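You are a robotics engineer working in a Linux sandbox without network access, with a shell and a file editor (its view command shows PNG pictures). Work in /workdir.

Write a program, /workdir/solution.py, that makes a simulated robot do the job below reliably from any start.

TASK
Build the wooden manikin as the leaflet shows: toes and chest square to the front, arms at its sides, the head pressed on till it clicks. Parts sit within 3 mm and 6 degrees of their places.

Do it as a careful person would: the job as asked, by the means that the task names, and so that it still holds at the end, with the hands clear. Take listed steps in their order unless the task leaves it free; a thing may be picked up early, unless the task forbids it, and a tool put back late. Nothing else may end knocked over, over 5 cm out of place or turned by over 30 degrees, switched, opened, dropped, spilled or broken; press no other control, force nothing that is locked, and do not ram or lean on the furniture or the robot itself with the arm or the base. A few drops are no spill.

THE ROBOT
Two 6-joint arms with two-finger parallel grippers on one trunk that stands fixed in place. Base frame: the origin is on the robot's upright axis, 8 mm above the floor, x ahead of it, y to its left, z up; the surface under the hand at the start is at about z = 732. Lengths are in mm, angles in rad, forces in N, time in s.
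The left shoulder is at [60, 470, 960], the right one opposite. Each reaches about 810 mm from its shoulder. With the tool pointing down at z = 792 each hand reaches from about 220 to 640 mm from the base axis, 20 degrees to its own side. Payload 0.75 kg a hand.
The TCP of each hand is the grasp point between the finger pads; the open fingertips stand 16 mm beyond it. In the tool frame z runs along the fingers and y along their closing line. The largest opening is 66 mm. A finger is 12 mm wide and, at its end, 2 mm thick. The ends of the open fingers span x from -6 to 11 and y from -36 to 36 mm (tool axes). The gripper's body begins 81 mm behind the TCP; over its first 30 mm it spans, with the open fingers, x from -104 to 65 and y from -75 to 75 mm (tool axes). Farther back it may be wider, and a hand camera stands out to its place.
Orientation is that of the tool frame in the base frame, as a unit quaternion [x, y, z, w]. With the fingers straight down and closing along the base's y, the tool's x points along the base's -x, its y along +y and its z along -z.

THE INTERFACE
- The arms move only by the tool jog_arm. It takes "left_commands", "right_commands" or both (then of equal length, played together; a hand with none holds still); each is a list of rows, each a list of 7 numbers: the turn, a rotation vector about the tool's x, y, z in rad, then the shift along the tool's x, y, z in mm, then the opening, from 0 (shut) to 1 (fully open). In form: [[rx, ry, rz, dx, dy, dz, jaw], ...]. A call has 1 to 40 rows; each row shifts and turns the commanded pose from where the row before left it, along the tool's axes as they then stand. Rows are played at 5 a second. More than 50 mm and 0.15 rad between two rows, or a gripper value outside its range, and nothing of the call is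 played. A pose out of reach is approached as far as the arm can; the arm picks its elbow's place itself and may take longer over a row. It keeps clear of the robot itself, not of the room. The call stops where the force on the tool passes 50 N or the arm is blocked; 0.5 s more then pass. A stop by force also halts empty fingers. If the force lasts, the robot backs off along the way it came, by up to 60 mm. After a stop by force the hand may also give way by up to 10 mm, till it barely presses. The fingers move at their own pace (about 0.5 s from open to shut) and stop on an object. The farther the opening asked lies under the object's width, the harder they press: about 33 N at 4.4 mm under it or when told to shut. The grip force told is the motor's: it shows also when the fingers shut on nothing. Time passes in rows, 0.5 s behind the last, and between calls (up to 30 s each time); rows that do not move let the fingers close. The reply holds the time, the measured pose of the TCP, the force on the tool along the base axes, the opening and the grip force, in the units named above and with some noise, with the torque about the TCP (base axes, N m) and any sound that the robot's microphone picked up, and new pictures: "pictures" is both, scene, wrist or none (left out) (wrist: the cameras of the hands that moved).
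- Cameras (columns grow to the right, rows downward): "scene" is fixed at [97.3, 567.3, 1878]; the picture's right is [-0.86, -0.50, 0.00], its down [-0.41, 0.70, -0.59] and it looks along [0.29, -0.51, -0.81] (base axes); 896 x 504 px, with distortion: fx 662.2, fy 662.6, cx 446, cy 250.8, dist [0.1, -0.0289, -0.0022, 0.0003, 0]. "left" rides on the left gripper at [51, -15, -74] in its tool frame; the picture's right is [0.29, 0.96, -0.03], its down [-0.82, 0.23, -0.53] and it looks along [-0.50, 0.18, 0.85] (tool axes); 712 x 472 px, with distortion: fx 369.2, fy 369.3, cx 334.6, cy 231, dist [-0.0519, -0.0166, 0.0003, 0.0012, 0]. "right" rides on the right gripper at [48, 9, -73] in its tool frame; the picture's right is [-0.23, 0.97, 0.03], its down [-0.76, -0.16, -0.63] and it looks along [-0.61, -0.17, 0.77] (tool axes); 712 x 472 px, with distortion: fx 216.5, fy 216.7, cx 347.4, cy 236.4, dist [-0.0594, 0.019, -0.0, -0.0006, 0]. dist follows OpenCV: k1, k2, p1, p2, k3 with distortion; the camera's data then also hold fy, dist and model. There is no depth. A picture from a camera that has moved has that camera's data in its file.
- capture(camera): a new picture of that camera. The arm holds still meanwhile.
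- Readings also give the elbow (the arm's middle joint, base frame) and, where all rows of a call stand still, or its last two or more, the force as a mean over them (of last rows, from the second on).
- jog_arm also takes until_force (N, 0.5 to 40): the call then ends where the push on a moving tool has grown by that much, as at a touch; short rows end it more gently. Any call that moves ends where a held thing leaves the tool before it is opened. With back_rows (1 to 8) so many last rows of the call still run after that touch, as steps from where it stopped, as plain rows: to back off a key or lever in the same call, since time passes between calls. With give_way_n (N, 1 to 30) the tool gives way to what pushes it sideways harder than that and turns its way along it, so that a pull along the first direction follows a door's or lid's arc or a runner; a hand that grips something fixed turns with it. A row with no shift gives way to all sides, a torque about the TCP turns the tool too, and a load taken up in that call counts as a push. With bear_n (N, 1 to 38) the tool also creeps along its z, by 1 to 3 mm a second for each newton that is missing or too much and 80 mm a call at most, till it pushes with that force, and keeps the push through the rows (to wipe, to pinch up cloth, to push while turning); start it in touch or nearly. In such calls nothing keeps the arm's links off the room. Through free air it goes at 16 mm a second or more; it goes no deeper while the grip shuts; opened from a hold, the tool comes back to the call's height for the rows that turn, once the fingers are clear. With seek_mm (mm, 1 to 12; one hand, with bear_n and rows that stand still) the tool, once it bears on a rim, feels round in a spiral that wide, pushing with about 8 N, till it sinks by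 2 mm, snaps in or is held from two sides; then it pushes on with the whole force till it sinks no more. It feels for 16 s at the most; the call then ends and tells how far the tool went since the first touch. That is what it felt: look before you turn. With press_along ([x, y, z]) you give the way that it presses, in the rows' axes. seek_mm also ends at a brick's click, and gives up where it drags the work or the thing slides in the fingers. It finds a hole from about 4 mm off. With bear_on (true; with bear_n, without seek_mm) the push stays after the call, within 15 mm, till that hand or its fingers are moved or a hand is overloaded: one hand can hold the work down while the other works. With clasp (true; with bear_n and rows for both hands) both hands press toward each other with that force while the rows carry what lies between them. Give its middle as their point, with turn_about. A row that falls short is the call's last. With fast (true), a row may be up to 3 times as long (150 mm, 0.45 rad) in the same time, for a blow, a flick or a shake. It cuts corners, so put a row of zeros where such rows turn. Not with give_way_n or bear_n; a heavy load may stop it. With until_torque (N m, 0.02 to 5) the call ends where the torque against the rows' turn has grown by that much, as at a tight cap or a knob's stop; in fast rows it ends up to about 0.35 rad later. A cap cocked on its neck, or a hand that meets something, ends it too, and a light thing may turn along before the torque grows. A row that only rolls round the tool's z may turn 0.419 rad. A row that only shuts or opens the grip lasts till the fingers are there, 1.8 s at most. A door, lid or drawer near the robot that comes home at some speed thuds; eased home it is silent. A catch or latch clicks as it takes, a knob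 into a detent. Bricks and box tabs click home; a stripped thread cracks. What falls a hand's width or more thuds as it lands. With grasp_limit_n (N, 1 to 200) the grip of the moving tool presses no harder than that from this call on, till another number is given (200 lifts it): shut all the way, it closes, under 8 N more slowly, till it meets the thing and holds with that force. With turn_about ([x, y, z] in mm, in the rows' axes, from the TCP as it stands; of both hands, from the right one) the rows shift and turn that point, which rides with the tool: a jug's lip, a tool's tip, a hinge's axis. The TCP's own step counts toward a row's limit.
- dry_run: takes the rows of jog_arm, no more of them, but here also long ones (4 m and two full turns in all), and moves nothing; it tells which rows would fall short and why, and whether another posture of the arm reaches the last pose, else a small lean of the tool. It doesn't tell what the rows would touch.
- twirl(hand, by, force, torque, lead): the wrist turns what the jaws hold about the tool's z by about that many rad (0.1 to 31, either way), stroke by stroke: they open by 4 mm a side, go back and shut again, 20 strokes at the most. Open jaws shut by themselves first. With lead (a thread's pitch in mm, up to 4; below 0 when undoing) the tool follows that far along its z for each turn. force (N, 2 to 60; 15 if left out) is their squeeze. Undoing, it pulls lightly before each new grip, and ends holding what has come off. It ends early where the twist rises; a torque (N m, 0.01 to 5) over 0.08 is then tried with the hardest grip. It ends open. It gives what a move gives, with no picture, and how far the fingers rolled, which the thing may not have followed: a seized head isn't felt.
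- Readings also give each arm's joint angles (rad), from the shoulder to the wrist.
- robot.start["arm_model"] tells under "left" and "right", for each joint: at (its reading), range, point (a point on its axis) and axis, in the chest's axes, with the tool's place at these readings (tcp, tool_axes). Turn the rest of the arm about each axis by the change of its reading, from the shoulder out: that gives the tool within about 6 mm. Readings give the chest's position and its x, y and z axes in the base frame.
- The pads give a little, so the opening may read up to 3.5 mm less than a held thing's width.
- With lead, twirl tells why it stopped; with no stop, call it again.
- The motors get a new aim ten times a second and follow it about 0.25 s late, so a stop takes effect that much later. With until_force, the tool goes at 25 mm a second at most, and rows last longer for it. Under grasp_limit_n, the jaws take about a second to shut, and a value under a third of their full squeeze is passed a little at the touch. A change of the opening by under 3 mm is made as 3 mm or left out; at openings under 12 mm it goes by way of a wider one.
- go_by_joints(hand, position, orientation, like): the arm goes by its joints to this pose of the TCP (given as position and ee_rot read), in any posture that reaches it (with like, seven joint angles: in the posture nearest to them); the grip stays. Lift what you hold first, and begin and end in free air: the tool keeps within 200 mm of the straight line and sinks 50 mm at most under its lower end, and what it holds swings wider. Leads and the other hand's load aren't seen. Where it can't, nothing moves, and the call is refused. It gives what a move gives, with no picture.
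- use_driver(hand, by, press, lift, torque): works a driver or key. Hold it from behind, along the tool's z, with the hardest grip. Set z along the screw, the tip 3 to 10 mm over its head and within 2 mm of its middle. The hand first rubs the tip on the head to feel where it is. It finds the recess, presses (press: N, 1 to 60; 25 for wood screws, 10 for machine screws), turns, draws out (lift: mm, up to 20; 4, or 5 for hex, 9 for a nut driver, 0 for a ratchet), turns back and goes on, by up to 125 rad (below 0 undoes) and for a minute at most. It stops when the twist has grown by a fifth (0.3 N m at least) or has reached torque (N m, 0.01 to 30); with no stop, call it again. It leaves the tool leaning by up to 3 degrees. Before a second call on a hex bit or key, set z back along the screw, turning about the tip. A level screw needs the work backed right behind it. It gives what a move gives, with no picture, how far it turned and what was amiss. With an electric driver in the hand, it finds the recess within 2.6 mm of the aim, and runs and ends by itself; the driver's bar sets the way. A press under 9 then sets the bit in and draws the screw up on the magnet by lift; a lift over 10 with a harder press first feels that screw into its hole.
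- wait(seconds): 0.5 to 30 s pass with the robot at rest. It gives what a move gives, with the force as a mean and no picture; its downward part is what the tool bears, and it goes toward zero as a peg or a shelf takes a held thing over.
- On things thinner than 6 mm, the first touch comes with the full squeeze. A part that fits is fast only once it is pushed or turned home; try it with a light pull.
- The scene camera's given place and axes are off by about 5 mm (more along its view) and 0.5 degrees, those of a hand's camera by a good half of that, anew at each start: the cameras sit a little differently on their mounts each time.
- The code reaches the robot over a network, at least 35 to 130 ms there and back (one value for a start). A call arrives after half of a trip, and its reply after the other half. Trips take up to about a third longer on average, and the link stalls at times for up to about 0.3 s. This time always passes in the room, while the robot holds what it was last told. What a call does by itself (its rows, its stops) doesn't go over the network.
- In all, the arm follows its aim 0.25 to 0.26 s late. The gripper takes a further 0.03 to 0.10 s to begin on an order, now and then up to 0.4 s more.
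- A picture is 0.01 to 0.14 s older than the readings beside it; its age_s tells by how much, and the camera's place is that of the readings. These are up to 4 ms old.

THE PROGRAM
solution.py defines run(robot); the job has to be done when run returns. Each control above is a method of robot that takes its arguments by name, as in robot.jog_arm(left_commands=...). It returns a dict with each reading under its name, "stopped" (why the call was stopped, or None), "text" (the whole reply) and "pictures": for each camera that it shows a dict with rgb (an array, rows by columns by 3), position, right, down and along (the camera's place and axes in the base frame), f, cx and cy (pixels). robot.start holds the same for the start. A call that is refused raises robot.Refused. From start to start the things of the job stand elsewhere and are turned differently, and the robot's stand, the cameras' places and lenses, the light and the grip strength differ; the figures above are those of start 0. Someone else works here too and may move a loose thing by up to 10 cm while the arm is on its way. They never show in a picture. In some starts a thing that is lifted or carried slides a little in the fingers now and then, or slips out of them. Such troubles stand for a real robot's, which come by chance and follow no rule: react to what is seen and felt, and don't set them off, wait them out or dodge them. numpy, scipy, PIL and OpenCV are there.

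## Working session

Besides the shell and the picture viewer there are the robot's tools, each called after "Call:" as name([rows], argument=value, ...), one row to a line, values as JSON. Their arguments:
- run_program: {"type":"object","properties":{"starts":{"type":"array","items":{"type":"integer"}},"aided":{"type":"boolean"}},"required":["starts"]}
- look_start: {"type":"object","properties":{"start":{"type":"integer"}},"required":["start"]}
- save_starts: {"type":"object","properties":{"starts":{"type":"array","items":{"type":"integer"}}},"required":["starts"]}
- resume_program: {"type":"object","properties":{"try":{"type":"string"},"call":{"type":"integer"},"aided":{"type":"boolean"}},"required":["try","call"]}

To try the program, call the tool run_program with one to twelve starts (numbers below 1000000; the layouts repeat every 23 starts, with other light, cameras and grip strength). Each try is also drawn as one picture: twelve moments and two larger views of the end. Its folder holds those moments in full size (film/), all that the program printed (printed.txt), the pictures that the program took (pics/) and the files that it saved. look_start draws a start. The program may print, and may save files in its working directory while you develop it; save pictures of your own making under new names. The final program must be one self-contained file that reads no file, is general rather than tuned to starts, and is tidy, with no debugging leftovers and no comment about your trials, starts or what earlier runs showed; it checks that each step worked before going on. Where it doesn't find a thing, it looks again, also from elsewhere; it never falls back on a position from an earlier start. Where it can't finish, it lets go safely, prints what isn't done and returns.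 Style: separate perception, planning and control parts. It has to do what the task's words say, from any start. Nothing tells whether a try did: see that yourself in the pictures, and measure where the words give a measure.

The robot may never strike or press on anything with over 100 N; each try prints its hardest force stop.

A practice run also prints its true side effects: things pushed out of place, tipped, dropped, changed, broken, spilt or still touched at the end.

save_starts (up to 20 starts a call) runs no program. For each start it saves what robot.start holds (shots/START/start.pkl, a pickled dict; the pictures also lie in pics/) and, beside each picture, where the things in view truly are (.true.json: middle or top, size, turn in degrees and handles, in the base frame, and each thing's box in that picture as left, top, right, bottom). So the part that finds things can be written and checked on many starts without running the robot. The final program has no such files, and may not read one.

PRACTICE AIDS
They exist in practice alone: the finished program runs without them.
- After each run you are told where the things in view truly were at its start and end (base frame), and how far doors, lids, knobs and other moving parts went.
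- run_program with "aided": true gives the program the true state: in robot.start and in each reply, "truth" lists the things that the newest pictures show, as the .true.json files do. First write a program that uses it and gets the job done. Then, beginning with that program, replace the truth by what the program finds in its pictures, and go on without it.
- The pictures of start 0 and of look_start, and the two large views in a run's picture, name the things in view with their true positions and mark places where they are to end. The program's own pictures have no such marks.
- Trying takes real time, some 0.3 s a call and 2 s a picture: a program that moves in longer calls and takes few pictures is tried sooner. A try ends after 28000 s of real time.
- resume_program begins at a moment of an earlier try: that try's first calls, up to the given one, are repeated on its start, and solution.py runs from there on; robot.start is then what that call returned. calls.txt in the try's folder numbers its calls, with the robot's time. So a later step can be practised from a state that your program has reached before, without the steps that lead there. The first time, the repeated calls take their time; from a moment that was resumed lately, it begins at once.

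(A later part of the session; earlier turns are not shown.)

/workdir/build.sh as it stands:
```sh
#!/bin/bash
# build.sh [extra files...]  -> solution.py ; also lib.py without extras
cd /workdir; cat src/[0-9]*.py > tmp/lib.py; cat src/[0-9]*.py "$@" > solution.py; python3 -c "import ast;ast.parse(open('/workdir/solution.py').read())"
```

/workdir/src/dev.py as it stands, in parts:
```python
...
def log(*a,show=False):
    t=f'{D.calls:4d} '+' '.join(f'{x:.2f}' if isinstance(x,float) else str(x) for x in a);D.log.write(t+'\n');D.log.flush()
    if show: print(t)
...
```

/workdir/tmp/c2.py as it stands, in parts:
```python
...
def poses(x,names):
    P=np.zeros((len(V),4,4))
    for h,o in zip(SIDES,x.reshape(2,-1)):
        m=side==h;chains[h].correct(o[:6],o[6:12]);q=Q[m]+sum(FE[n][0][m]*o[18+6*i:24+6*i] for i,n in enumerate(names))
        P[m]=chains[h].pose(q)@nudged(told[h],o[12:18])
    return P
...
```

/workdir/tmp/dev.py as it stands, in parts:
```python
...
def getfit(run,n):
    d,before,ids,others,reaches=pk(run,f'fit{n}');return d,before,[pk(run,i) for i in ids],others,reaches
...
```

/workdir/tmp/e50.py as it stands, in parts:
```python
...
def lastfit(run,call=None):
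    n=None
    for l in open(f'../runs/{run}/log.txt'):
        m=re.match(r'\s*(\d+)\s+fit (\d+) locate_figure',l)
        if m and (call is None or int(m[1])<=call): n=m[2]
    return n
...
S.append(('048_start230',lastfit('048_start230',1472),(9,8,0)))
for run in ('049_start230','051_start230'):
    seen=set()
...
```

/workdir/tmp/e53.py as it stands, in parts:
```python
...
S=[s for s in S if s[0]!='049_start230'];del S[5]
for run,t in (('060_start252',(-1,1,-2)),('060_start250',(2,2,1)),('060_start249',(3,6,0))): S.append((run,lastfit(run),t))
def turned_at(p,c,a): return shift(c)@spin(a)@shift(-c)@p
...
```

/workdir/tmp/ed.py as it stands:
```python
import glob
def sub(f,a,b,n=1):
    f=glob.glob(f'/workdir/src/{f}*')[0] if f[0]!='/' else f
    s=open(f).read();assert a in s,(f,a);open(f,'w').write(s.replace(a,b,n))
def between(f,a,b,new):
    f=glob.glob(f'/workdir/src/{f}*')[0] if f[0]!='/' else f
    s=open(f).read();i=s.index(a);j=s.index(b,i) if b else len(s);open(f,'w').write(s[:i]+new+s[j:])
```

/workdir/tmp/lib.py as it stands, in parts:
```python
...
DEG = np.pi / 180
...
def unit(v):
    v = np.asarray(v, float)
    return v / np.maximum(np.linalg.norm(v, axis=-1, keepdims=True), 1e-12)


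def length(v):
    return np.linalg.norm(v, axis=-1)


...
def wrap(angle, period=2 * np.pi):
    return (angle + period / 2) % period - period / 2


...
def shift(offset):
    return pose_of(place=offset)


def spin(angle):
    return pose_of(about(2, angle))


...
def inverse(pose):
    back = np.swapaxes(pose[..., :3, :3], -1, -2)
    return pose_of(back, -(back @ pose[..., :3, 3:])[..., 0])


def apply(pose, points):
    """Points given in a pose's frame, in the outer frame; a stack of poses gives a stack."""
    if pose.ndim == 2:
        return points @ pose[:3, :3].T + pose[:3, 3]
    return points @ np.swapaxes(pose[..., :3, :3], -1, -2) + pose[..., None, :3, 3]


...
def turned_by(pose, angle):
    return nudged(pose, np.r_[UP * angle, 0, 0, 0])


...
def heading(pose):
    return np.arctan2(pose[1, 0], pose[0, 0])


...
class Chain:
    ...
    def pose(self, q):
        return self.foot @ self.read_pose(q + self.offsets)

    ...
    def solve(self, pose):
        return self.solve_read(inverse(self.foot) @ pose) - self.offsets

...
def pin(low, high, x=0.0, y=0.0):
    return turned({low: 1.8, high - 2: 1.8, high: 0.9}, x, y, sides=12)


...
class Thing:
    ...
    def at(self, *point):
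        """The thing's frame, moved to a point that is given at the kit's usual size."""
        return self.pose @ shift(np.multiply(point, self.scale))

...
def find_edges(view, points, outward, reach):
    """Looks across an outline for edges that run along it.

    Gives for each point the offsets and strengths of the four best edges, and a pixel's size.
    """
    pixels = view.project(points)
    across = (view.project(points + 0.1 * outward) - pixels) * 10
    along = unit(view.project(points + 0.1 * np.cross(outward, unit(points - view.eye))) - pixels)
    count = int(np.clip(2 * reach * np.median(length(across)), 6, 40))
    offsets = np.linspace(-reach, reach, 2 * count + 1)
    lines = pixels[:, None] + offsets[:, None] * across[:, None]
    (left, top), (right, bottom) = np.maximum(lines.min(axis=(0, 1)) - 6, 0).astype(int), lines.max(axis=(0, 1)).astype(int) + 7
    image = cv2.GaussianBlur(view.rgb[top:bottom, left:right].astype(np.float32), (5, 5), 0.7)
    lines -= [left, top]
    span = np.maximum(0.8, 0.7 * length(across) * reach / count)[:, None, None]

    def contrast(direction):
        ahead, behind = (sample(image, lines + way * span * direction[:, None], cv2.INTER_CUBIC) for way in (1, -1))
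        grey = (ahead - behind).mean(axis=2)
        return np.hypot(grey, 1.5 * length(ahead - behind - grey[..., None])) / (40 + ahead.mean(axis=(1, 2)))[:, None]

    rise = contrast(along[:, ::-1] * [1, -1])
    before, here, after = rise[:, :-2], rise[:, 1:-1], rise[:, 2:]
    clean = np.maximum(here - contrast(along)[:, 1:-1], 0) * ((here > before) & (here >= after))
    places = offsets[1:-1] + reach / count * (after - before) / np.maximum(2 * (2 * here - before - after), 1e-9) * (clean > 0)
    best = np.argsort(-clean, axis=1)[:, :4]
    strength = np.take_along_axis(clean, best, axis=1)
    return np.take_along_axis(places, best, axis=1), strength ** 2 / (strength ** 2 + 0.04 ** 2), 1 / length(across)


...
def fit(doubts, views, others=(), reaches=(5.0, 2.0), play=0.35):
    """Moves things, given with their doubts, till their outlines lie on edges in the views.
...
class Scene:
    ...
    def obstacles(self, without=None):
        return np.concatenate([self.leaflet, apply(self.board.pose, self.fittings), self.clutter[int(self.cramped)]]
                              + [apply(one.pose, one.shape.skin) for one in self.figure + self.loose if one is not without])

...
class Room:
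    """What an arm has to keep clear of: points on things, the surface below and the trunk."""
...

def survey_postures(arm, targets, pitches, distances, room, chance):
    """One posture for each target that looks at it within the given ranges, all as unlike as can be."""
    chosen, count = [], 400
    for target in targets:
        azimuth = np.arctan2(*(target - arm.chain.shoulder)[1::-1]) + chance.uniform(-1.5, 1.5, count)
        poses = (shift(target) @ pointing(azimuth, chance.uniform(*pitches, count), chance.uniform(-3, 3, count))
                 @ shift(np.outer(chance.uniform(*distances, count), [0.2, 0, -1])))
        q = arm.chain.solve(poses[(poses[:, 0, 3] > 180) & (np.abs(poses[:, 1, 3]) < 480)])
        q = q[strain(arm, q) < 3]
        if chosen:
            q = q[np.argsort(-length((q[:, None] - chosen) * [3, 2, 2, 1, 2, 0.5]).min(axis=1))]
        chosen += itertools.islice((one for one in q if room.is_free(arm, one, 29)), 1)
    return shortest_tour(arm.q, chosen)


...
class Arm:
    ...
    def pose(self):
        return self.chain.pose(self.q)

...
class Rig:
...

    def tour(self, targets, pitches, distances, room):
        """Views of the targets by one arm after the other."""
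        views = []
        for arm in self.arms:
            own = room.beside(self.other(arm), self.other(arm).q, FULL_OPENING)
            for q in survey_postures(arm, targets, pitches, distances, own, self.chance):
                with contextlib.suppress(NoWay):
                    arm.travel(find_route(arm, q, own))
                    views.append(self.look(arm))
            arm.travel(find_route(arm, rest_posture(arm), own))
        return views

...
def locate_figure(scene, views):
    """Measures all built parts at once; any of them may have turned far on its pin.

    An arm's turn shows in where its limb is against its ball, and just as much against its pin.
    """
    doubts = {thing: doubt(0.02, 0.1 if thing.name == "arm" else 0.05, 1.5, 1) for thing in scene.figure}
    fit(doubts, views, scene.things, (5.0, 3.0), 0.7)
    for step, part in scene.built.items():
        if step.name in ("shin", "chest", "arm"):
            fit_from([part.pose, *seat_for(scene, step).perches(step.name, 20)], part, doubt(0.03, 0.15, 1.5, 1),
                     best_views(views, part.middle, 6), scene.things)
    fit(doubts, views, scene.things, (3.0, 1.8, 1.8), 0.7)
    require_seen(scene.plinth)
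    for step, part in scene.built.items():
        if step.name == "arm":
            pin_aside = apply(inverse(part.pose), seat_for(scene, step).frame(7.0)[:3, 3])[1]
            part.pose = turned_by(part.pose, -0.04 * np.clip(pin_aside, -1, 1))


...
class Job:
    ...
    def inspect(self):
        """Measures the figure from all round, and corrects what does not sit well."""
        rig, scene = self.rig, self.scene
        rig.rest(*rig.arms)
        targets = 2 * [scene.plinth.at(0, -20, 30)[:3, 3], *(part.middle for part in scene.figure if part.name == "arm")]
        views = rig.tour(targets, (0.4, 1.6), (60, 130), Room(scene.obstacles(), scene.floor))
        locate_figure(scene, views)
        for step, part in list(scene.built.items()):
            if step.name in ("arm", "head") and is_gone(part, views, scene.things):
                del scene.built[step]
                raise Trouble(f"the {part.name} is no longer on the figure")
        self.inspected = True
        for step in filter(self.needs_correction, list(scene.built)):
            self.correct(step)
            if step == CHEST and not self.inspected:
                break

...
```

```bash
cd /workdir/tmp; sed -n '1,/^R=\[\]/p' e50.py > e54.py; cat >> e54.py <<'EOF'
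import inspect
S=[s for s in S if s[0]!='049_start230'];del S[5]
for run,t in (('060_start252',(-1,1,-2)),('060_start250',(2,2,1)),('060_start249',(3,6,0))): S.append((run,lastfit(run),t))
src=inspect.getsource(lib.find_edges)
VAR={'base':[],'thr.1':[('0.04 **','0.1 **')],'thr.25':[('0.04 **','0.25 **')],'thr.5':[('0.04 **','0.5 **')],
'linear':[('view.rgb[top:bottom, left:right].astype(np.float32)','view.rgb[top:bottom, left:right].astype(np.float32)**2.2/700')],
'log':[('view.rgb[top:bottom, left:right].astype(np.float32)','120*np.log(view.rgb[top:bottom, left:right].astype(np.float32)+10)-400')],
'chroma':[('view.rgb[top:bottom, left:right].astype(np.float32)','120*np.log(view.rgb[top:bottom, left:right].astype(np.float32)+10)-400'),('np.hypot(grey, 1.5','np.hypot(.3*grey, 2.5')],
'narrow':[]}
D=[(run,t,getfit(run,n)) for run,n,t in S]
for name in list(VAR)[int(sys.argv[1])::2]:
  s=src
  for a,b in VAR[name]: assert a in s;s=s.replace(a,b)
  exec(s,lib.__dict__);R=[]
  for run,t,(d,b,V,others,_) in D:
    d={replace(k):v for k,v in d.items()};T=list(d);fit(d,V,others[:1],(1.0,1.0) if name=='narrow' else (1.8,1.8),.7)
    F=inverse(shift(T[0].pose[:3,3])@spin(heading(T[0].pose)));C=[x for x in T if x.name=='chest'][0]
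    for a,tt in zip(sorted([x for x in T if x.name=='arm'],key=lambda a:-(F@a.pose)[0,3]),t):
        p=min((C.at(s*29.5,0,35.5)[:3,3] for s in(1,-1)),key=lambda p:length(p-a.middle))
        R.append([wrap(heading(F@a.pose),np.pi)/DEG-tt,-0.04*np.clip(apply(inverse(a.pose),p)[1],-1,1)/DEG,a.pose[2,1]/DEG])
  R=np.array(R);E=R@np.array([[1,0,0],[1,1,0],[1,0,1.5],[1,1,1.5],[1,2,1.5]]).T
  print(name,np.sqrt((E**2).mean(0)),abs(E).max(0),E[:,3].round(1).tolist(),flush=True)
EOF
python3 e54.py 0 > o1.txt & python3 e54.py 1 > o2.txt; wait; cat o1.txt o2.txt
```

```text
base [1.49 1.37 1.23 1.19 1.32] [3.85 4.12 2.6  2.87 3.29] [-0.3, -2.6, 0.1, 0.9, 0.5, 1.7, 0.1, -0.2, 1.0, 0.0, -0.0, 0.7, 1.0, -1.7, 0.7, -0.7, -0.6, -1.0, -1.2, -2.9]
thr.25 [1.55 1.39 1.27 1.2  1.34] [3.88 4.1  2.71 2.9  3.34] [0.3, -2.6, -0.1, 0.7, 0.7, 1.7, 0.0, -0.3, 1.0, -0.4, 0.0, 0.9, 0.9, -1.8, 0.4, 0.1, -0.6, -0.9, -1.6, -2.9]
linear [1.55 1.36 1.38 1.3  1.44] [3.66 3.74 2.94 3.03 3.75] [0.2, -3.0, 0.4, 1.0, 0.9, 1.1, 0.0, -0.1, 2.0, 0.3, 0.6, 1.0, 0.6, -1.9, 0.6, -0.9, -0.6, -0.7, -1.7, -2.6]
chroma [1.74 1.92 1.57 1.7  2.25] [3.38 5.05 3.18 4.54 6.25] [-1.3, -1.8, 0.3, 0.8, -0.0, 2.3, 1.9, -1.2, -2.2, 1.0, -2.0, 0.4, -0.9, -4.5, 0.3, -0.4, 0.2, -0.4, -0.2, -3.1]
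thr.1 [1.47 1.34 1.23 1.18 1.31] [3.87 4.04 2.65 2.82 3.34] [-0.2, -2.7, 0.0, 0.9, 0.6, 1.6, 0.1, -0.3, 1.1, 0.1, -0.1, 0.7, 1.0, -1.7, 0.5, -0.4, -0.6, -0.9, -1.4, -2.8]
thr.5 [1.65 1.45 1.35 1.26 1.45] [4.05 4.33 2.93 3.1  3.7 ] [0.6, -2.8, -0.3, 0.5, 0.9, 1.4, -0.1, -0.4, 0.9, -0.6, 0.2, 1.0, 1.1, -1.7, 0.2, 0.5, -0.6, -1.1, -1.5, -3.1]
log [1.75 1.68 1.36 1.34 1.53] [4.05 4.32 3.03 3.18 3.32] [-0.6, -1.7, 0.0, 1.0, 0.7, 2.6, 0.5, -0.5, -0.2, -0.9, -1.2, -0.0, 0.6, -3.2, 0.8, -0.4, -0.1, -1.0, -0.6, -3.1]
narrow [1.55 1.47 1.22 1.23 1.4 ] [4.19 4.42 2.81 3.04 3.33] [-0.3, -2.4, 0.4, 1.5, 0.7, 1.7, -0.0, -0.3, 0.9, -0.4, 0.0, 0.6, 1.4, -1.8, 0.6, -0.5, -0.5, -0.9, -1.0, -3.0]
```

```bash
cd /workdir/tmp; cat > e.py <<'EOF'
from ed import *
sub('40','''def survey_postures(arm, targets, pitches, distances, room, chance):
    """One posture for each target that looks at it within the given ranges, all as unlike as can be."""''','''def survey_postures(arm, targets, pitches, distances, across, room, chance):
    """One posture for each target that looks at it within the given ranges and across a direction, all as unlike as can be."""''')
sub('40','''        q = arm.chain.solve(poses[(poses[:, 0, 3] > 180) & (np.abs(poses[:, 1, 3]) < 480)])
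''','''        rays = unit((poses @ arm.mount)[:, :3, 3] - target)
        q = arm.chain.solve(poses[(poses[:, 0, 3] > 180) & (np.abs(poses[:, 1, 3]) < 480) & (np.abs(rays @ across) < 0.45)])
''')
sub('50','def tour(self, targets, pitches, distances, room):','def tour(self, targets, pitches, distances, room, across=(0, 0, 0)):')
sub('50','pitches, distances, own, self.chance)','pitches, distances, across, own, self.chance)')
sub('60','''        targets = 2 * [scene.plinth.at(0, -20, 30)[:3, 3], *(part.middle for part in scene.figure if part.name == "arm")]
        views = rig.tour(targets, (0.4, 1.6), (60, 130), Room(scene.obstacles(), scene.floor))
''','''        room = Room(scene.obstacles(), scene.floor)
        views = rig.tour(2 * [scene.plinth.at(0, -20, 30)[:3, 3]], (0.4, 1.6), (60, 130), room)
        if shoulders := [part.middle for part in scene.figure if part.name == "arm"]:
            views += rig.tour(3 * shoulders, (0.4, 1.6), (50, 85), room, scene.plinth.pose[:3, 1])
''')
sub('52','''    An arm's turn shows in where its limb is against its ball, and just as much against its pin.
''','''    An arm's turn shows in where its limb is against its ball, and also against its pin. As the limb
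    hangs about plumb, what looks like a sideways lean counts partly as a turn.
''')
sub('52','turned_by(part.pose, -0.04 * np.clip(pin_aside, -1, 1))','turned_by(part.pose, np.clip([1.5 * part.pose[2, 1], -0.03 * pin_aside], -0.03, 0.03).sum())')
EOF
python3 e.py; ../build.sh src/dev.py; sed -n '/^ 622 GRASP/,/^ 891/p' ../runs/060_start253/log.txt | grep -v "plinth s\|locate_held" | cut -c1-165
```

```text
 622 GRASP arm left cost 15.7 w15.1 at [644. 126. 865.] dir [ 0.31 -0.81 -0.49] -> None
 629   fit 323 reach ll arm s0.64 n330 r[ 0.8 -0.   0.1] d[-0.9  0.2  0.7]
 633   fit 324 reach lll arm s0.63 n477 r[ 0.1 -0.   0.9] d[-0.   0.1  0.3]
 636  closed 14.20 err [0.58 1.55 1.19]
 644   fit 325 has_slipped l arm s0.74 n41 r[-2.7 -0.1  0.4] d[ 0.7 -0.5  0.5]
 655 GRASP arm right cost 3.4 w12.4 at [ 371.  -43. 1146.] dir [ 0.38  0.54 -0.75] -> Step(name='arm', side=1)
 662   fit 327 reach rr arm s0.67 n329 r[-0.1  0.  -0.3] d[-0.  -0.9 -0.5]
 666   fit 328 reach rrr arm s0.66 n482 r[-0.  -0.  -0.6] d[-0.3  0.6 -0.1]
 674  closed 11.30 err [ 0.08 -0.24 -0.03]
 674 CHECKPOINT 1221.60 1443s cpu 118s
 676   fit 329 has_slipped r arm s0.77 n100 r[-0.4  1.3 -0.2] d[-0.5  0.2  0.8]
 688   fit 332 locate_on_seat rll arm s0.56 n384 r[-0.1 -0.  -0.5] d[ 0.1  0.1 -0.3] chest s0.53 n312 r[-0.3  0.7 -1.3] d[-1.   0.2 -0.2]
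 688  measured h24.4 a2.4 turn-5.2 tilt0.1 rise 16.93
 691  aimed h19.3 a0.2 turn0.2 tilt0.4
 695  lowered False h13.7 a0.8 turn-0.1 tilt0.5 [ 2.1 -1.4  7. ]
 705   fit 335 locate_on_seat rll arm s0.56 n384 r[-0.   0.1  0.7] d[-0.3  0.4 -0.1] chest s0.52 n268 r[ 1.7  0.7 -4. ] d[ 0.6 -0.4  0.4]
 705  measured h14.7 a0.7 turn4.7 tilt0.9 rise 16.93
 716   fit 338 locate_on_seat rll arm s0.58 n398 r[-0.1 -0.1 -0.5] d[ 0.  -0.6  0.1] chest s0.50 n374 r[-0.5 -0.2 -1.3] d[-0.9  0.3  0.2]
 716  measured h25.7 a2.5 turn4.5 tilt0.2 rise 16.93
 718  aimed h19.8 a0.4 turn-0.0 tilt0.1
 722  lowered False h14.3 a1.0 turn-0.1 tilt0.5 [ 2.6 -0.9  7.2]
 732   fit_from 41 arm 0.56 385
 732   fit 341 locate_on_seat rll arm s0.52 n404 r[-0.1  0.2  1.7] d[-0.4  0.8 -0.3] chest s0.50 n337 r[ 1.3  2.  -3.5] d[ 0.3 -0.1  0.3]
 732  measured h14.2 a0.5 turn0.7 tilt0.8 rise 16.93
 743   fit_from 41 arm 0.55 360
 743   fit_from 121 arm 0.55 360
 743   fit 344 locate_on_seat rll arm s0.56 n355 r[-0.1  0.1  0.5] d[ 0.1 -0.2  0. ] chest s0.53 n334 r[-1.4 -1.6 -0.7] d[-0.9 -0.8 -0.1]
 743  measured h25.6 a1.6 turn0.7 tilt0.4 rise 16.93
 748  aimed h19.3 a0.2 turn-0.3 tilt0.3
 752  lowered False h13.6 a1.5 turn-0.3 tilt0.5 [1.6 0.2 6.1]
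 762   fit 347 locate_on_seat rll arm s0.55 n420 r[-0.2 -0.   0.5] d[-0.3  0.3 -0.1] chest s0.49 n305 r[ 1.5  0.7 -1.7] d[0.5 0.4 0.1]
 762  measured h13.6 a0.5 turn1.6 tilt0.1 rise 16.93
 764  lowered False h13.9 a1.4 turn-0.5 tilt0.4 [0.9 0.  5.4]
 774   fit 350 locate_on_seat rll arm s0.61 n408 r[-0.  -0.  -0.1] d[-0.2  0.2 -0.3] chest s0.53 n287 r[-0.3 -0.4 -0.7] d[ 0.6  0.2 -0. ]
 774  measured h13.2 a0.9 turn-0.8 tilt0.6 rise 16.93
 776  lowered False h13.2 a0.6 turn0.2 tilt0.7 [-3.  -3.6  4.9]
 776 TROUBLE the arm does not go onto its pin deliver put thread
 782   fit 351 has_slipped r arm s0.62 n103 r[-1.3 -0.3 -0.2] d[-0.6 -0.   0.8]
 794   fit_from 41 arm 0.49 371
 794   fit_from 121 arm 0.50 372
 794   fit 354 locate_on_seat rll arm s0.53 n349 r[-0.5 -0.1  0.7] d[-0.1  0.3  0.2] chest s0.56 n332 r[-0.9 -0.8  0.7] d[-1.2 -0.1 -0.2]
 794  measured h28.7 a1.4 turn-2.3 tilt1.0 rise 16.93
 795  aimed h19.6 a0.4 turn-0.2 tilt0.3
 799  lowered False h13.6 a1.0 turn-0.2 tilt0.4 [-0.5 -2.3  6.7]
 809   fit 357 locate_on_seat rll arm s0.62 n415 r[-0.  -0.  -0.3] d[-0.1  0.3 -0.4] chest s0.48 n341 r[ 1.  -0.1 -1.4] d[0.7 0.3 0. ]
 809  measured h13.3 a0.4 turn2.3 tilt0.3 rise 16.93
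 811  lowered False h13.2 a0.2 turn-0.0 tilt0.4 [-1.1 -1.7  5.2]
 821   fit_from 41 arm 0.52 387
 821   fit_from 121 arm 0.51 385
 821   fit 360 locate_on_seat rll arm s0.52 n378 r[-0.  -0.1 -0.5] d[ 0.1  0.3 -0.7] chest s0.51 n339 r[ 0.8  0.5 -1.7] d[-0.2 -0.4  0.4]
 821  measured h13.4 a0.6 turn1.3 tilt0.5 rise 16.93
 823  lowered False h13.4 a0.4 turn-0.1 tilt0.4 [0.2 0.2 4.8]
 833   fit 363 locate_on_seat rll arm s0.58 n421 r[ 0.  -0.  -0.4] d[-0.1  0.1 -0.3] chest s0.50 n292 r[-0.  -0.  -1.2] d[ 0.3 -0.8  0. ]
 833  measured h13.0 a0.4 turn0.4 tilt0.3 rise 16.93
 835  lowered False h12.5 a1.2 turn-0.2 tilt0.5 [ 1.8 -0.4  8.2]
 845   fit 366 locate_on_seat rll arm s0.62 n396 r[ 0.   0.  -0.2] d[-0.1 -0.1 -0.1] chest s0.54 n266 r[-1.7  0.   2.2] d[-0.1 -0.2 -0.3]
 845  measured h11.5 a0.2 turn-1.1 tilt0.8 rise 16.93
 847  lowered False h11.4 a1.2 turn-0.0 tilt0.7 [1.1 0.2 6.7]
 858   fit 369 locate_on_seat rll arm s0.58 n353 r[ 0.   0.3 -0.8] d[ 0.2 -0.2 -0. ] chest s0.51 n310 r[1.5 0.6 1. ] d[-0.5  0.3  0.2]
 858  measured h12.5 a0.8 turn1.8 tilt0.4 rise 16.93
 860  lowered False h12.7 a1.1 turn0.1 tilt0.7 [-0.3 -0.6  3.4]
 870   fit 372 locate_on_seat rll arm s0.54 n411 r[-0.  -0.   0.3] d[-0.2  0.1 -0.1] chest s0.48 n328 r[-0.1  0.1 -0.8] d[-0.1  0.6  0.2]
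 870  measured h12.1 a0.5 turn-0.3 tilt0.8 rise 16.93
 873  lowered True h2.8 a0.7 turn0.3 tilt0.5 [0.5 0.6 1.2]
 875   fit 373 has_slipped r arm s0.59 n98 r[-1.9 -0.4 -0.1] d[-0.7 -0.6  0.3]
 876  lowered True h0.7 a0.4 turn0.1 tilt0.1 [1.3 1.2 2. ]
 888   fit 375 locate_on_seat rll arm s0.63 n517 r[ 1.1 -0.6  0.2] d[-0.6  0.9  0.9] chest s0.57 n315 r[-0.8 -1.1  1.9] d[-0.3 -0.4  0. ]
 888 PLACED arm 1 h1.0 a1.5 turn0.3 tilt5.0 3115s 
 888 CHECKPOINT 1617.80 3115s cpu 151s
 891 GRASP arm right cost 10.2 w15.1 at [ 557. -271.  866.] dir [-0.07 -0.16 -0.98] -> Step(name='arm', side=-1)
```

```bash
cd /workdir; ls; ls src tmp | head -100; wc -l src/*.py; ls runs | tail -12; cat build.sh r.sh
```

```text
build.sh
old
pics
r.sh
runs
shots
solution.py
src
start0
tmp
src:
00_head.py
10_kinematics.py
20_shapes.py
22_manikin.py
30_views.py
32_fitting.py
34_finding.py
40_planning.py
42_grips.py
50_control.py
52_handling.py
60_job.py
dev.py
e12.py
e13.py
x1.py
x10.py
x11.py
x2.py
x3.py
x4.py
x5.py
x6.py
x7.py
x8.py
x9.py
xt.py

tmp:
__pycache__
a1.py
a2.py
ba.py
ba1.pkl
ba12.pkl
ba17.pkl
ba2.py
board0.pkl
board13.pkl
board133.pkl
board137.pkl
board14.pkl
board15.pkl
board16.pkl
board2.pkl
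board20.pkl
c1.py
c2.py
c3.py
c4.py
c5.py
c6.py
d1.py
d2.py
d3.py
d4.py
d5.py
d6.py
d7.py
dev.py
e.py
e40.py
e41.py
e42.py
e43.py
e44.py
e45.py
e46.py
e47.py
e48.py
e50.py
e51.py
e52.py
e53.py
e54.py
ed.py
f2.py
fake.py
fg.py
g1.py
g2.py
g3.py
g4.py
g5.py
g6.py
h1.py
h10.py
h2.py
h3.py
h4.py
h5.py
h6.py
h7.py
h8.py
h9.py
k2.py
k3.py
k3_0.txt
k3_1.txt
   149 src/00_head.py
   103 src/10_kinematics.py
   164 src/20_shapes.py
   119 src/22_manikin.py
   168 src/30_views.py
   128 src/32_fitting.py
   351 src/34_finding.py
   139 src/40_planning.py
   425 src/42_grips.py
   288 src/50_control.py
   312 src/52_handling.py
   281 src/60_job.py
   102 src/dev.py
    20 src/e12.py
    23 src/e13.py
    30 src/x1.py
    21 src/x10.py
    15 src/x11.py
    22 src/x2.py
    10 src/x3.py
     3 src/x4.py
    13 src/x5.py
    15 src/x6.py
    16 src/x7.py
     8 src/x8.py
    18 src/x9.py
     7 src/xt.py
  2950 total
056_start247
056_start271
057_start249
057_start250
057_start251
057_start252
058_start250
059_start250
060_start249
060_start250
060_start252
060_start253
#!/bin/bash
# build.sh [extra files...]  -> solution.py ; also lib.py without extras
cd /workdir; cat src/[0-9]*.py > tmp/lib.py; cat src/[0-9]*.py "$@" > solution.py; python3 -c "import ast;ast.parse(open('/workdir/solution.py').read())"
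#!/bin/bash
# r.sh RUN CALL : prepare a resume
echo /workdir/runs/$1/ck$2.pkl > /workdir/tmp/resume.txt; ls $(cat /workdir/tmp/resume.txt) >/dev/null; /workdir/build.sh src/dev.py ${@:3}
```

```bash
cd /workdir; cat src/52_handling.py
```

```text
# ======================================================================================
# Control: handling parts
# ======================================================================================

def require_seen(*things):
    for thing in things:
        if thing.support < SEEN:
            raise Trouble(f"the {thing.name} is not seen where it should be")


def reach(rig, move, within):
    """Brings an open hand round a part, looking on the way whether it and its neighbours are still in place."""
    scene, arm, part = rig.scene, move.arm, move.part
    giver, planned = rig.other(arm), part.pose @ move.hold
    views = rig.look_at(arm, part, (planned @ arm.mount)[:3, 3], 1)
    arm.set_jaw(move.width + PLAY)
    rig.go(arm, arm.chain.solve(planned @ shift(-UP * APPROACH)))
    views.append(rig.look(arm))
    fit({part: doubt(0.1, 0.1, 2, 2) if giver.held else resting_doubt(part, scene.board)}, views, scene.things)
    require_seen(part)
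    for thing in [scene.plinth, *scene.loose]:
        if length(thing.middle - part.middle) < 200 and is_gone(thing, views, scene.things):
            raise Trouble(f"the {thing.name} is no longer where it was")
    if length((part.pose @ move.hold - planned)[:3, 3]) > 6:
        raise Trouble(f"the {part.name} is not quite where it was")
    for back in (30, 14):
        arm.slide(part.pose @ move.hold @ shift(-UP * back))
    views.append(rig.look(arm))
    if is_gone(part, views[-1:], scene.things):
        raise Trouble(f"the {part.name} is no longer before the fingers")
    fit({part: doubt(0.02, 0.05, 1, 1)}, views, scene.things, (2.5,))
    goal = part.pose @ move.hold
    arm.slide(goal @ shift(-UP * 2), 2.0)
    arm.settle(goal, PAD, goal[:3, 1], within, tries=7)


def squeeze_for(move):
    if move.part.name in ("plinth", "head"):
        return FULL_FORCE
    return GRIP_FORCE if move.width < (WIDE + 4) * move.part.scale else 2 * LIGHT_FORCE


def grasp(rig, move, force=None):
    arm, part, giver = move.arm, move.part, rig.other(move.arm)
    part.missed += (part.pose @ move.hold,)
    reach(rig, move, (0.9, 0.7, 0.02))
    arm.set_jaw(0, force or squeeze_for(move))
    if not max(0.6 * move.width - 3, 0.8) < arm.width < move.width + 4:
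        raise Trouble(f"the fingers closed to {arm.width:.0f} mm on the {part.name}, which is {move.width:.0f} mm wide")
    arm.held, part.missed = part, ()
    if giver.held:
        let_go(giver)
        rig.rest(giver)


def lift(arm, height, pin):
    """Lifts the held part, off a pin of the given length.

    There it is first set upright and then raised bit by bit, since a leaning bore binds.
    """
    part, start = arm.held, arm.held.pose
    if pin:
        start = shift(part.middle) @ pose_of(swing(start[:3, 2], UP)) @ shift(-part.middle) @ start
        arm.settle(start @ arm.hold, inverse(arm.hold)[:3, 3], within=(0.8, 2.0, 0.025), tries=3)
    for _ in range(12):
        if (risen := (part.pose - start)[2, 3]) < pin - 6:
            arm.slide(shift(UP * (risen + 4)) @ start @ arm.hold, 2.0)
    if risen >= pin - 6:
        arm.slide(shift(UP * height) @ start @ arm.hold)
    if (part.pose - start)[2, 3] < pin + 6:
        arm.relax()
        let_go(arm)
        raise Trouble(f"the {part.name} does not come free")


def let_go(arm):
    arm.held = None
    arm.set_jaw(arm.width + PLAY + 1.5)
    arm.slide(arm.pose @ shift(-UP * APPROACH))


def twist_arm(rig, move, turn):
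    """Turns a hanging arm on its pin by rolling the wrist alone, which leaves the rest of the figure still."""
    arm, part = move.arm, move.part
    reach(rig, move, (0.9, 0.15, 0.03))
    arm.set_jaw(0, LIGHT_FORCE)
    arm.roll(turn / arm.pose[2, 2])
    part.pose = turned_by(part.pose, turn)
    let_go(arm)


def set_astride(rig, move):
    """Sets the fingers of a free hand down on the crown of the head."""
    arm, head = move.arm, move.part
    over_crown = shift(-head.at(0, 0, CROWN)[:3, 3]) @ head.pose @ move.hold
    reach(rig, move, (2.0, 2.0, 0.05))
    arm.set_jaw(ASTRIDE)
    for depth in (CROWN_GAP - 2, CROWN_GAP + 0.5):
        goal = shift(head.at(0, 0, CROWN)[:3, 3] - UP * depth) @ over_crown
        arm.slide(goal, 2.0)
        arm.settle(goal, PAD, within=(0.7, 2.0, 0.02), tries=5)


def bear_down(rig, shares, spot):
    """Has arms push down on a spot, each with its share of a force that grows till there is a click.

    As the load makes them stray sideways, they all lean the other way.
    """
    starts, lean = {arm: arm.pose for arm in shares}, np.zeros(3)
    for force, arm in itertools.product(range(4, 57, 4), shares):
        point = apply(inverse(starts[arm]), spot)
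        arm.push_down(shift(lean) @ starts[arm], point, force * shares[arm])
        strayed = apply(arm.pose, point) - spot
        lean[:2] -= 0.9 * strayed[:2] / len(shares)
        if rig.clicked or arm.force[2] > 40 or length(strayed[:2]) > 7 or strayed[2] < -18:
            break


def press_head(rig, head, seat):
    """Presses the head home. Pads may not bear that force, so a hand that holds it mainly keeps it upright."""
    move = plan_press(rig.scene, head, rig.arms)
    shares = {arm: 1.0 for arm in rig.arms if arm.held}
    if move.cost < np.inf:
        set_astride(rig, move)
        shares = {move.arm: 1.0, **dict.fromkeys(shares, 0.15)}
    with contextlib.suppress(Trouble):
        bear_down(rig, shares, head.at(0, 0, CROWN)[:3, 3])
    for arm in reversed(shares):
        arm.relax()
    if move.cost < np.inf:
        move.arm.slide(shift(UP * 2 * CROWN_GAP) @ move.arm.pose)
        move.arm.slide(move.arm.pose @ shift(-UP * APPROACH))
        rig.rest(move.arm)
    if rig.clicked:
        head.pose = seat.nearest(head)


def locate_held(rig, arm, views):
    """Finds a held part in the views; it may have slid, or swung about the line between the pads."""
    part, hold, things = arm.held, arm.hold, rig.scene.things
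    fit({part: doubt(0.06, 0.12, 1.5, 1.5)}, views, things)
    for count, sideways in ((40, 0.0), (120, 0.25)):
        if part.support < SURE:
            slips = [nudged(shift(PAD), twist) @ shift(-PAD)
                     for twist in rig.chance.standard_t(3, (count, 6)) * [sideways, 0.3, sideways, 3, 8 * sideways, 3]]
            fit_from([part.pose, *(arm.pose @ slips @ inverse(hold))], part, doubt(0.15, 0.3, 2, 2), views, things)
    require_seen(part)


def locate_on_seat(scene, part, seat, views):
    """Measures a part against the pin that it is to sit on."""
    owner, doubts = seat.owner, {part: doubt(0.03, 0.06, 1.5, 1.5)}
    if seat.step:
        plinth = replace(scene.plinth, pose=shift(scene.plinth.pose[:3, 3]) @ spin(heading(scene.plinth.pose)))
        fit({plinth: doubt(0, 0.012, 2, 0.5)}, views, [one for one in scene.things if one is not scene.plinth], play=0.7)
        if plinth.support > SEEN:
            scene.shift_figure(plinth.pose)
        doubts[owner] = doubt(0.006, 0.003, 1, 0.5) if owner is scene.plinth else doubt(0.015, 0.05, 1.5, 0.7)
    fit(doubts, views, scene.things, (4.0, 1.8), 0.7)
    require_seen(*doubts)


def locate_figure(scene, views):
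    """Measures all built parts at once; any of them may have turned far on its pin.

    An arm's turn shows in where its limb is against its ball, and also against its pin. As the limb
    hangs about plumb, what looks like a sideways lean counts partly as a turn.
    """
    doubts = {thing: doubt(0.02, 0.1 if thing.name == "arm" else 0.05, 1.5, 1) for thing in scene.figure}
    fit(doubts, views, scene.things, (5.0, 3.0), 0.7)
    for step, part in scene.built.items():
        if step.name in ("shin", "chest", "arm"):
            fit_from([part.pose, *seat_for(scene, step).perches(step.name, 20)], part, doubt(0.03, 0.15, 1.5, 1),
                     best_views(views, part.middle, 6), scene.things)
    fit(doubts, views, scene.things, (3.0, 1.8, 1.8), 0.7)
    require_seen(scene.plinth)
    for step, part in scene.built.items():
        if step.name == "arm":
            pin_aside = apply(inverse(part.pose), seat_for(scene, step).frame(7.0)[:3, 3])[1]
            part.pose = turned_by(part.pose, np.clip([1.5 * part.pose[2, 1], -0.03 * pin_aside], -0.03, 0.03).sum())


def lower(arm, seat, height):
    """Leads the held part down to a height over its seat; tells whether it got there unhindered."""
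    part, behind = arm.held, 0.0
    for _ in range(30):
        now = seat.offset(part).height
        if now < height + 0.7 or behind > 4.5:
            break
        aim = max(height, now - (3.5 if abs(now - seat.rise) < 9 else 18))
        arm.slide(seat.nearest(part, aim) @ arm.hold, 2.0)
        behind = 0.8 * behind + max(seat.offset(part).height - aim - 0.2 * (now - aim), 0) + 0.5 * (aim == height)
    return seat.offset(part).height < height + 2.5


def lead_to(arm, pose):
    """Brings the held part to a pose near by, with most care for the mouth of its bore."""
    goal = pose @ arm.hold
    if length(twist_between(arm.pose, goal) * np.repeat([40, 1], 3)) > 2:
        arm.slide(goal, 2.0)
    arm.settle(goal, inverse(arm.hold)[:3, 3], within=(0.5, 1.5, 0.01))


def aim_at_seat(arm, seat, height):
    lead_to(arm, seat.nearest(arm.held, height))


def measure_held(rig, arm, seat):
    part = arm.held
    views = rig.watch(arm, part, [part.pose[:3, 3] + UP * z for z in (2, -3, -14)] if seat.rise else ())
    locate_held(rig, arm, views)
    locate_on_seat(rig.scene, part, seat, views)
    return seat.offset(part)


def has_slipped(rig, arm):
    """Whether the hand's own camera shows the held part elsewhere than it is thought to be."""
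    part, twin = arm.held, replace(arm.held)
    fit({twin: doubt(0.03, 0.03, 1, 1)}, [rig.look(arm)], [one for one in rig.scene.things if one is not part])
    return twin.support < SEEN or length((twin.pose - part.pose)[:3, 3]) > 2


def thread(rig, arm, seat):
    """Brings the held part from over a pin onto it, and down to just over its seat."""
    for _ in range(7):
        offset = measure_held(rig, arm, seat)
        if seat.holds(arm.held):
            if offset.height < seat.halt + 5:
                return
        elif offset.height < seat.rise + 3:
            arm.slide(shift(UP * (seat.rise + 10 - offset.height)) @ arm.pose)
            continue
        elif offset.aside > 6 or offset.tilt > 0.1 or abs(offset.turn) > 0.2:
            aim_at_seat(arm, seat, max(offset.height, seat.rise + 10))
            continue
        else:
            aim_at_seat(arm, seat, seat.rise + 3)
        if lower(arm, seat, seat.halt) and not has_slipped(rig, arm):
            return
    raise Trouble(f"the {arm.held.name} does not go onto its pin")


def set_down(rig, arm, seat):
    """Sets the held part, which is just over its seat, straight and down, and lets go of it."""
    part = arm.held
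    if seat.step == HEAD:
        press_head(rig, part, seat)
        if seat.offset(part).height > seat.rise - 5:
            raise Trouble("the head does not go down")
    else:
        with contextlib.suppress(Trouble):
            if abs(seat.offset(part).turn) > 1 * DEG or not seat.rise:
                aim_at_seat(arm, seat, min(seat.offset(part).height, seat.halt))
            lower(arm, seat, 0.0)
    if part.name == "arm" and seat.rise:
        part.pose = seat.nearest(part) @ HANGING
    let_go(arm)


def reseat(rig, move):
    """Takes hold of a part that is on its pin, turns it about its bore till it is square, and sets it down.

    Its turn as measured before the grip counts as much as that measured between the fingers.
    """
    arm, part, seat = move.arm, move.part, move.seat
    before = seat.offset(part).turn
    grasp(rig, move, LIGHT_FORCE)
    turn = measure_held(rig, arm, seat).turn
    turn += np.clip(before - turn, -0.1, 0.1) / 2
    part.pose = turned_by(part.pose, turn - seat.offset(part).turn)
    lead_to(arm, turned_by(part.pose, -turn))
    if seat.offset(part).height > 2:
        lower(arm, seat, 0.0)
    let_go(arm)


def put(rig, arm, seat, tool):
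    """Carries the held part to a seat, at which the tool will be about in the given pose."""
    rig.go(arm, arm.chain.solve(shift(UP * (seat.rise + HOVER)) @ tool))
    if seat.rise:
        arm.slide(shift(UP * (seat.rise + 12)) @ tool)
        thread(rig, arm, seat)
    else:
        measure_held(rig, arm, seat)
    set_down(rig, arm, seat)


def lay_aside(rig, arm):
    """Puts the held part down on the board as it is, without looking at it."""
    rig.rest(rig.other(arm), arm)
    delivery = plan_delivery(arm, rig.room(arm), waiting_seats(rig.scene, arm.held, [lowered(arm)], rig.chance))
    if not delivery:
        raise Trouble(f"there is no place to put the {arm.held.name}")
    seat, tool = delivery
    rig.go(arm, arm.chain.solve(shift(UP * HOVER) @ tool))
    lower(arm, seat, 1.0)
    let_go(arm)


def withdraw(rig, arm):
    """Takes a hand clear of the work: straight up with a part, or else opened and back along its fingers."""
    if not arm.held and arm.jaw == 0:
        arm.set_jaw(arm.width + PLAY)
    for _ in range(6 if arm.held else 2):
        if rig.room(arm).arm_gaps(arm, arm.q, arm.front).min() >= 10:
            break
        if arm.held:
            lift(arm, 30.0, 0.0)
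        else:
            arm.slide(arm.pose @ shift(-UP * APPROACH / 2))
```

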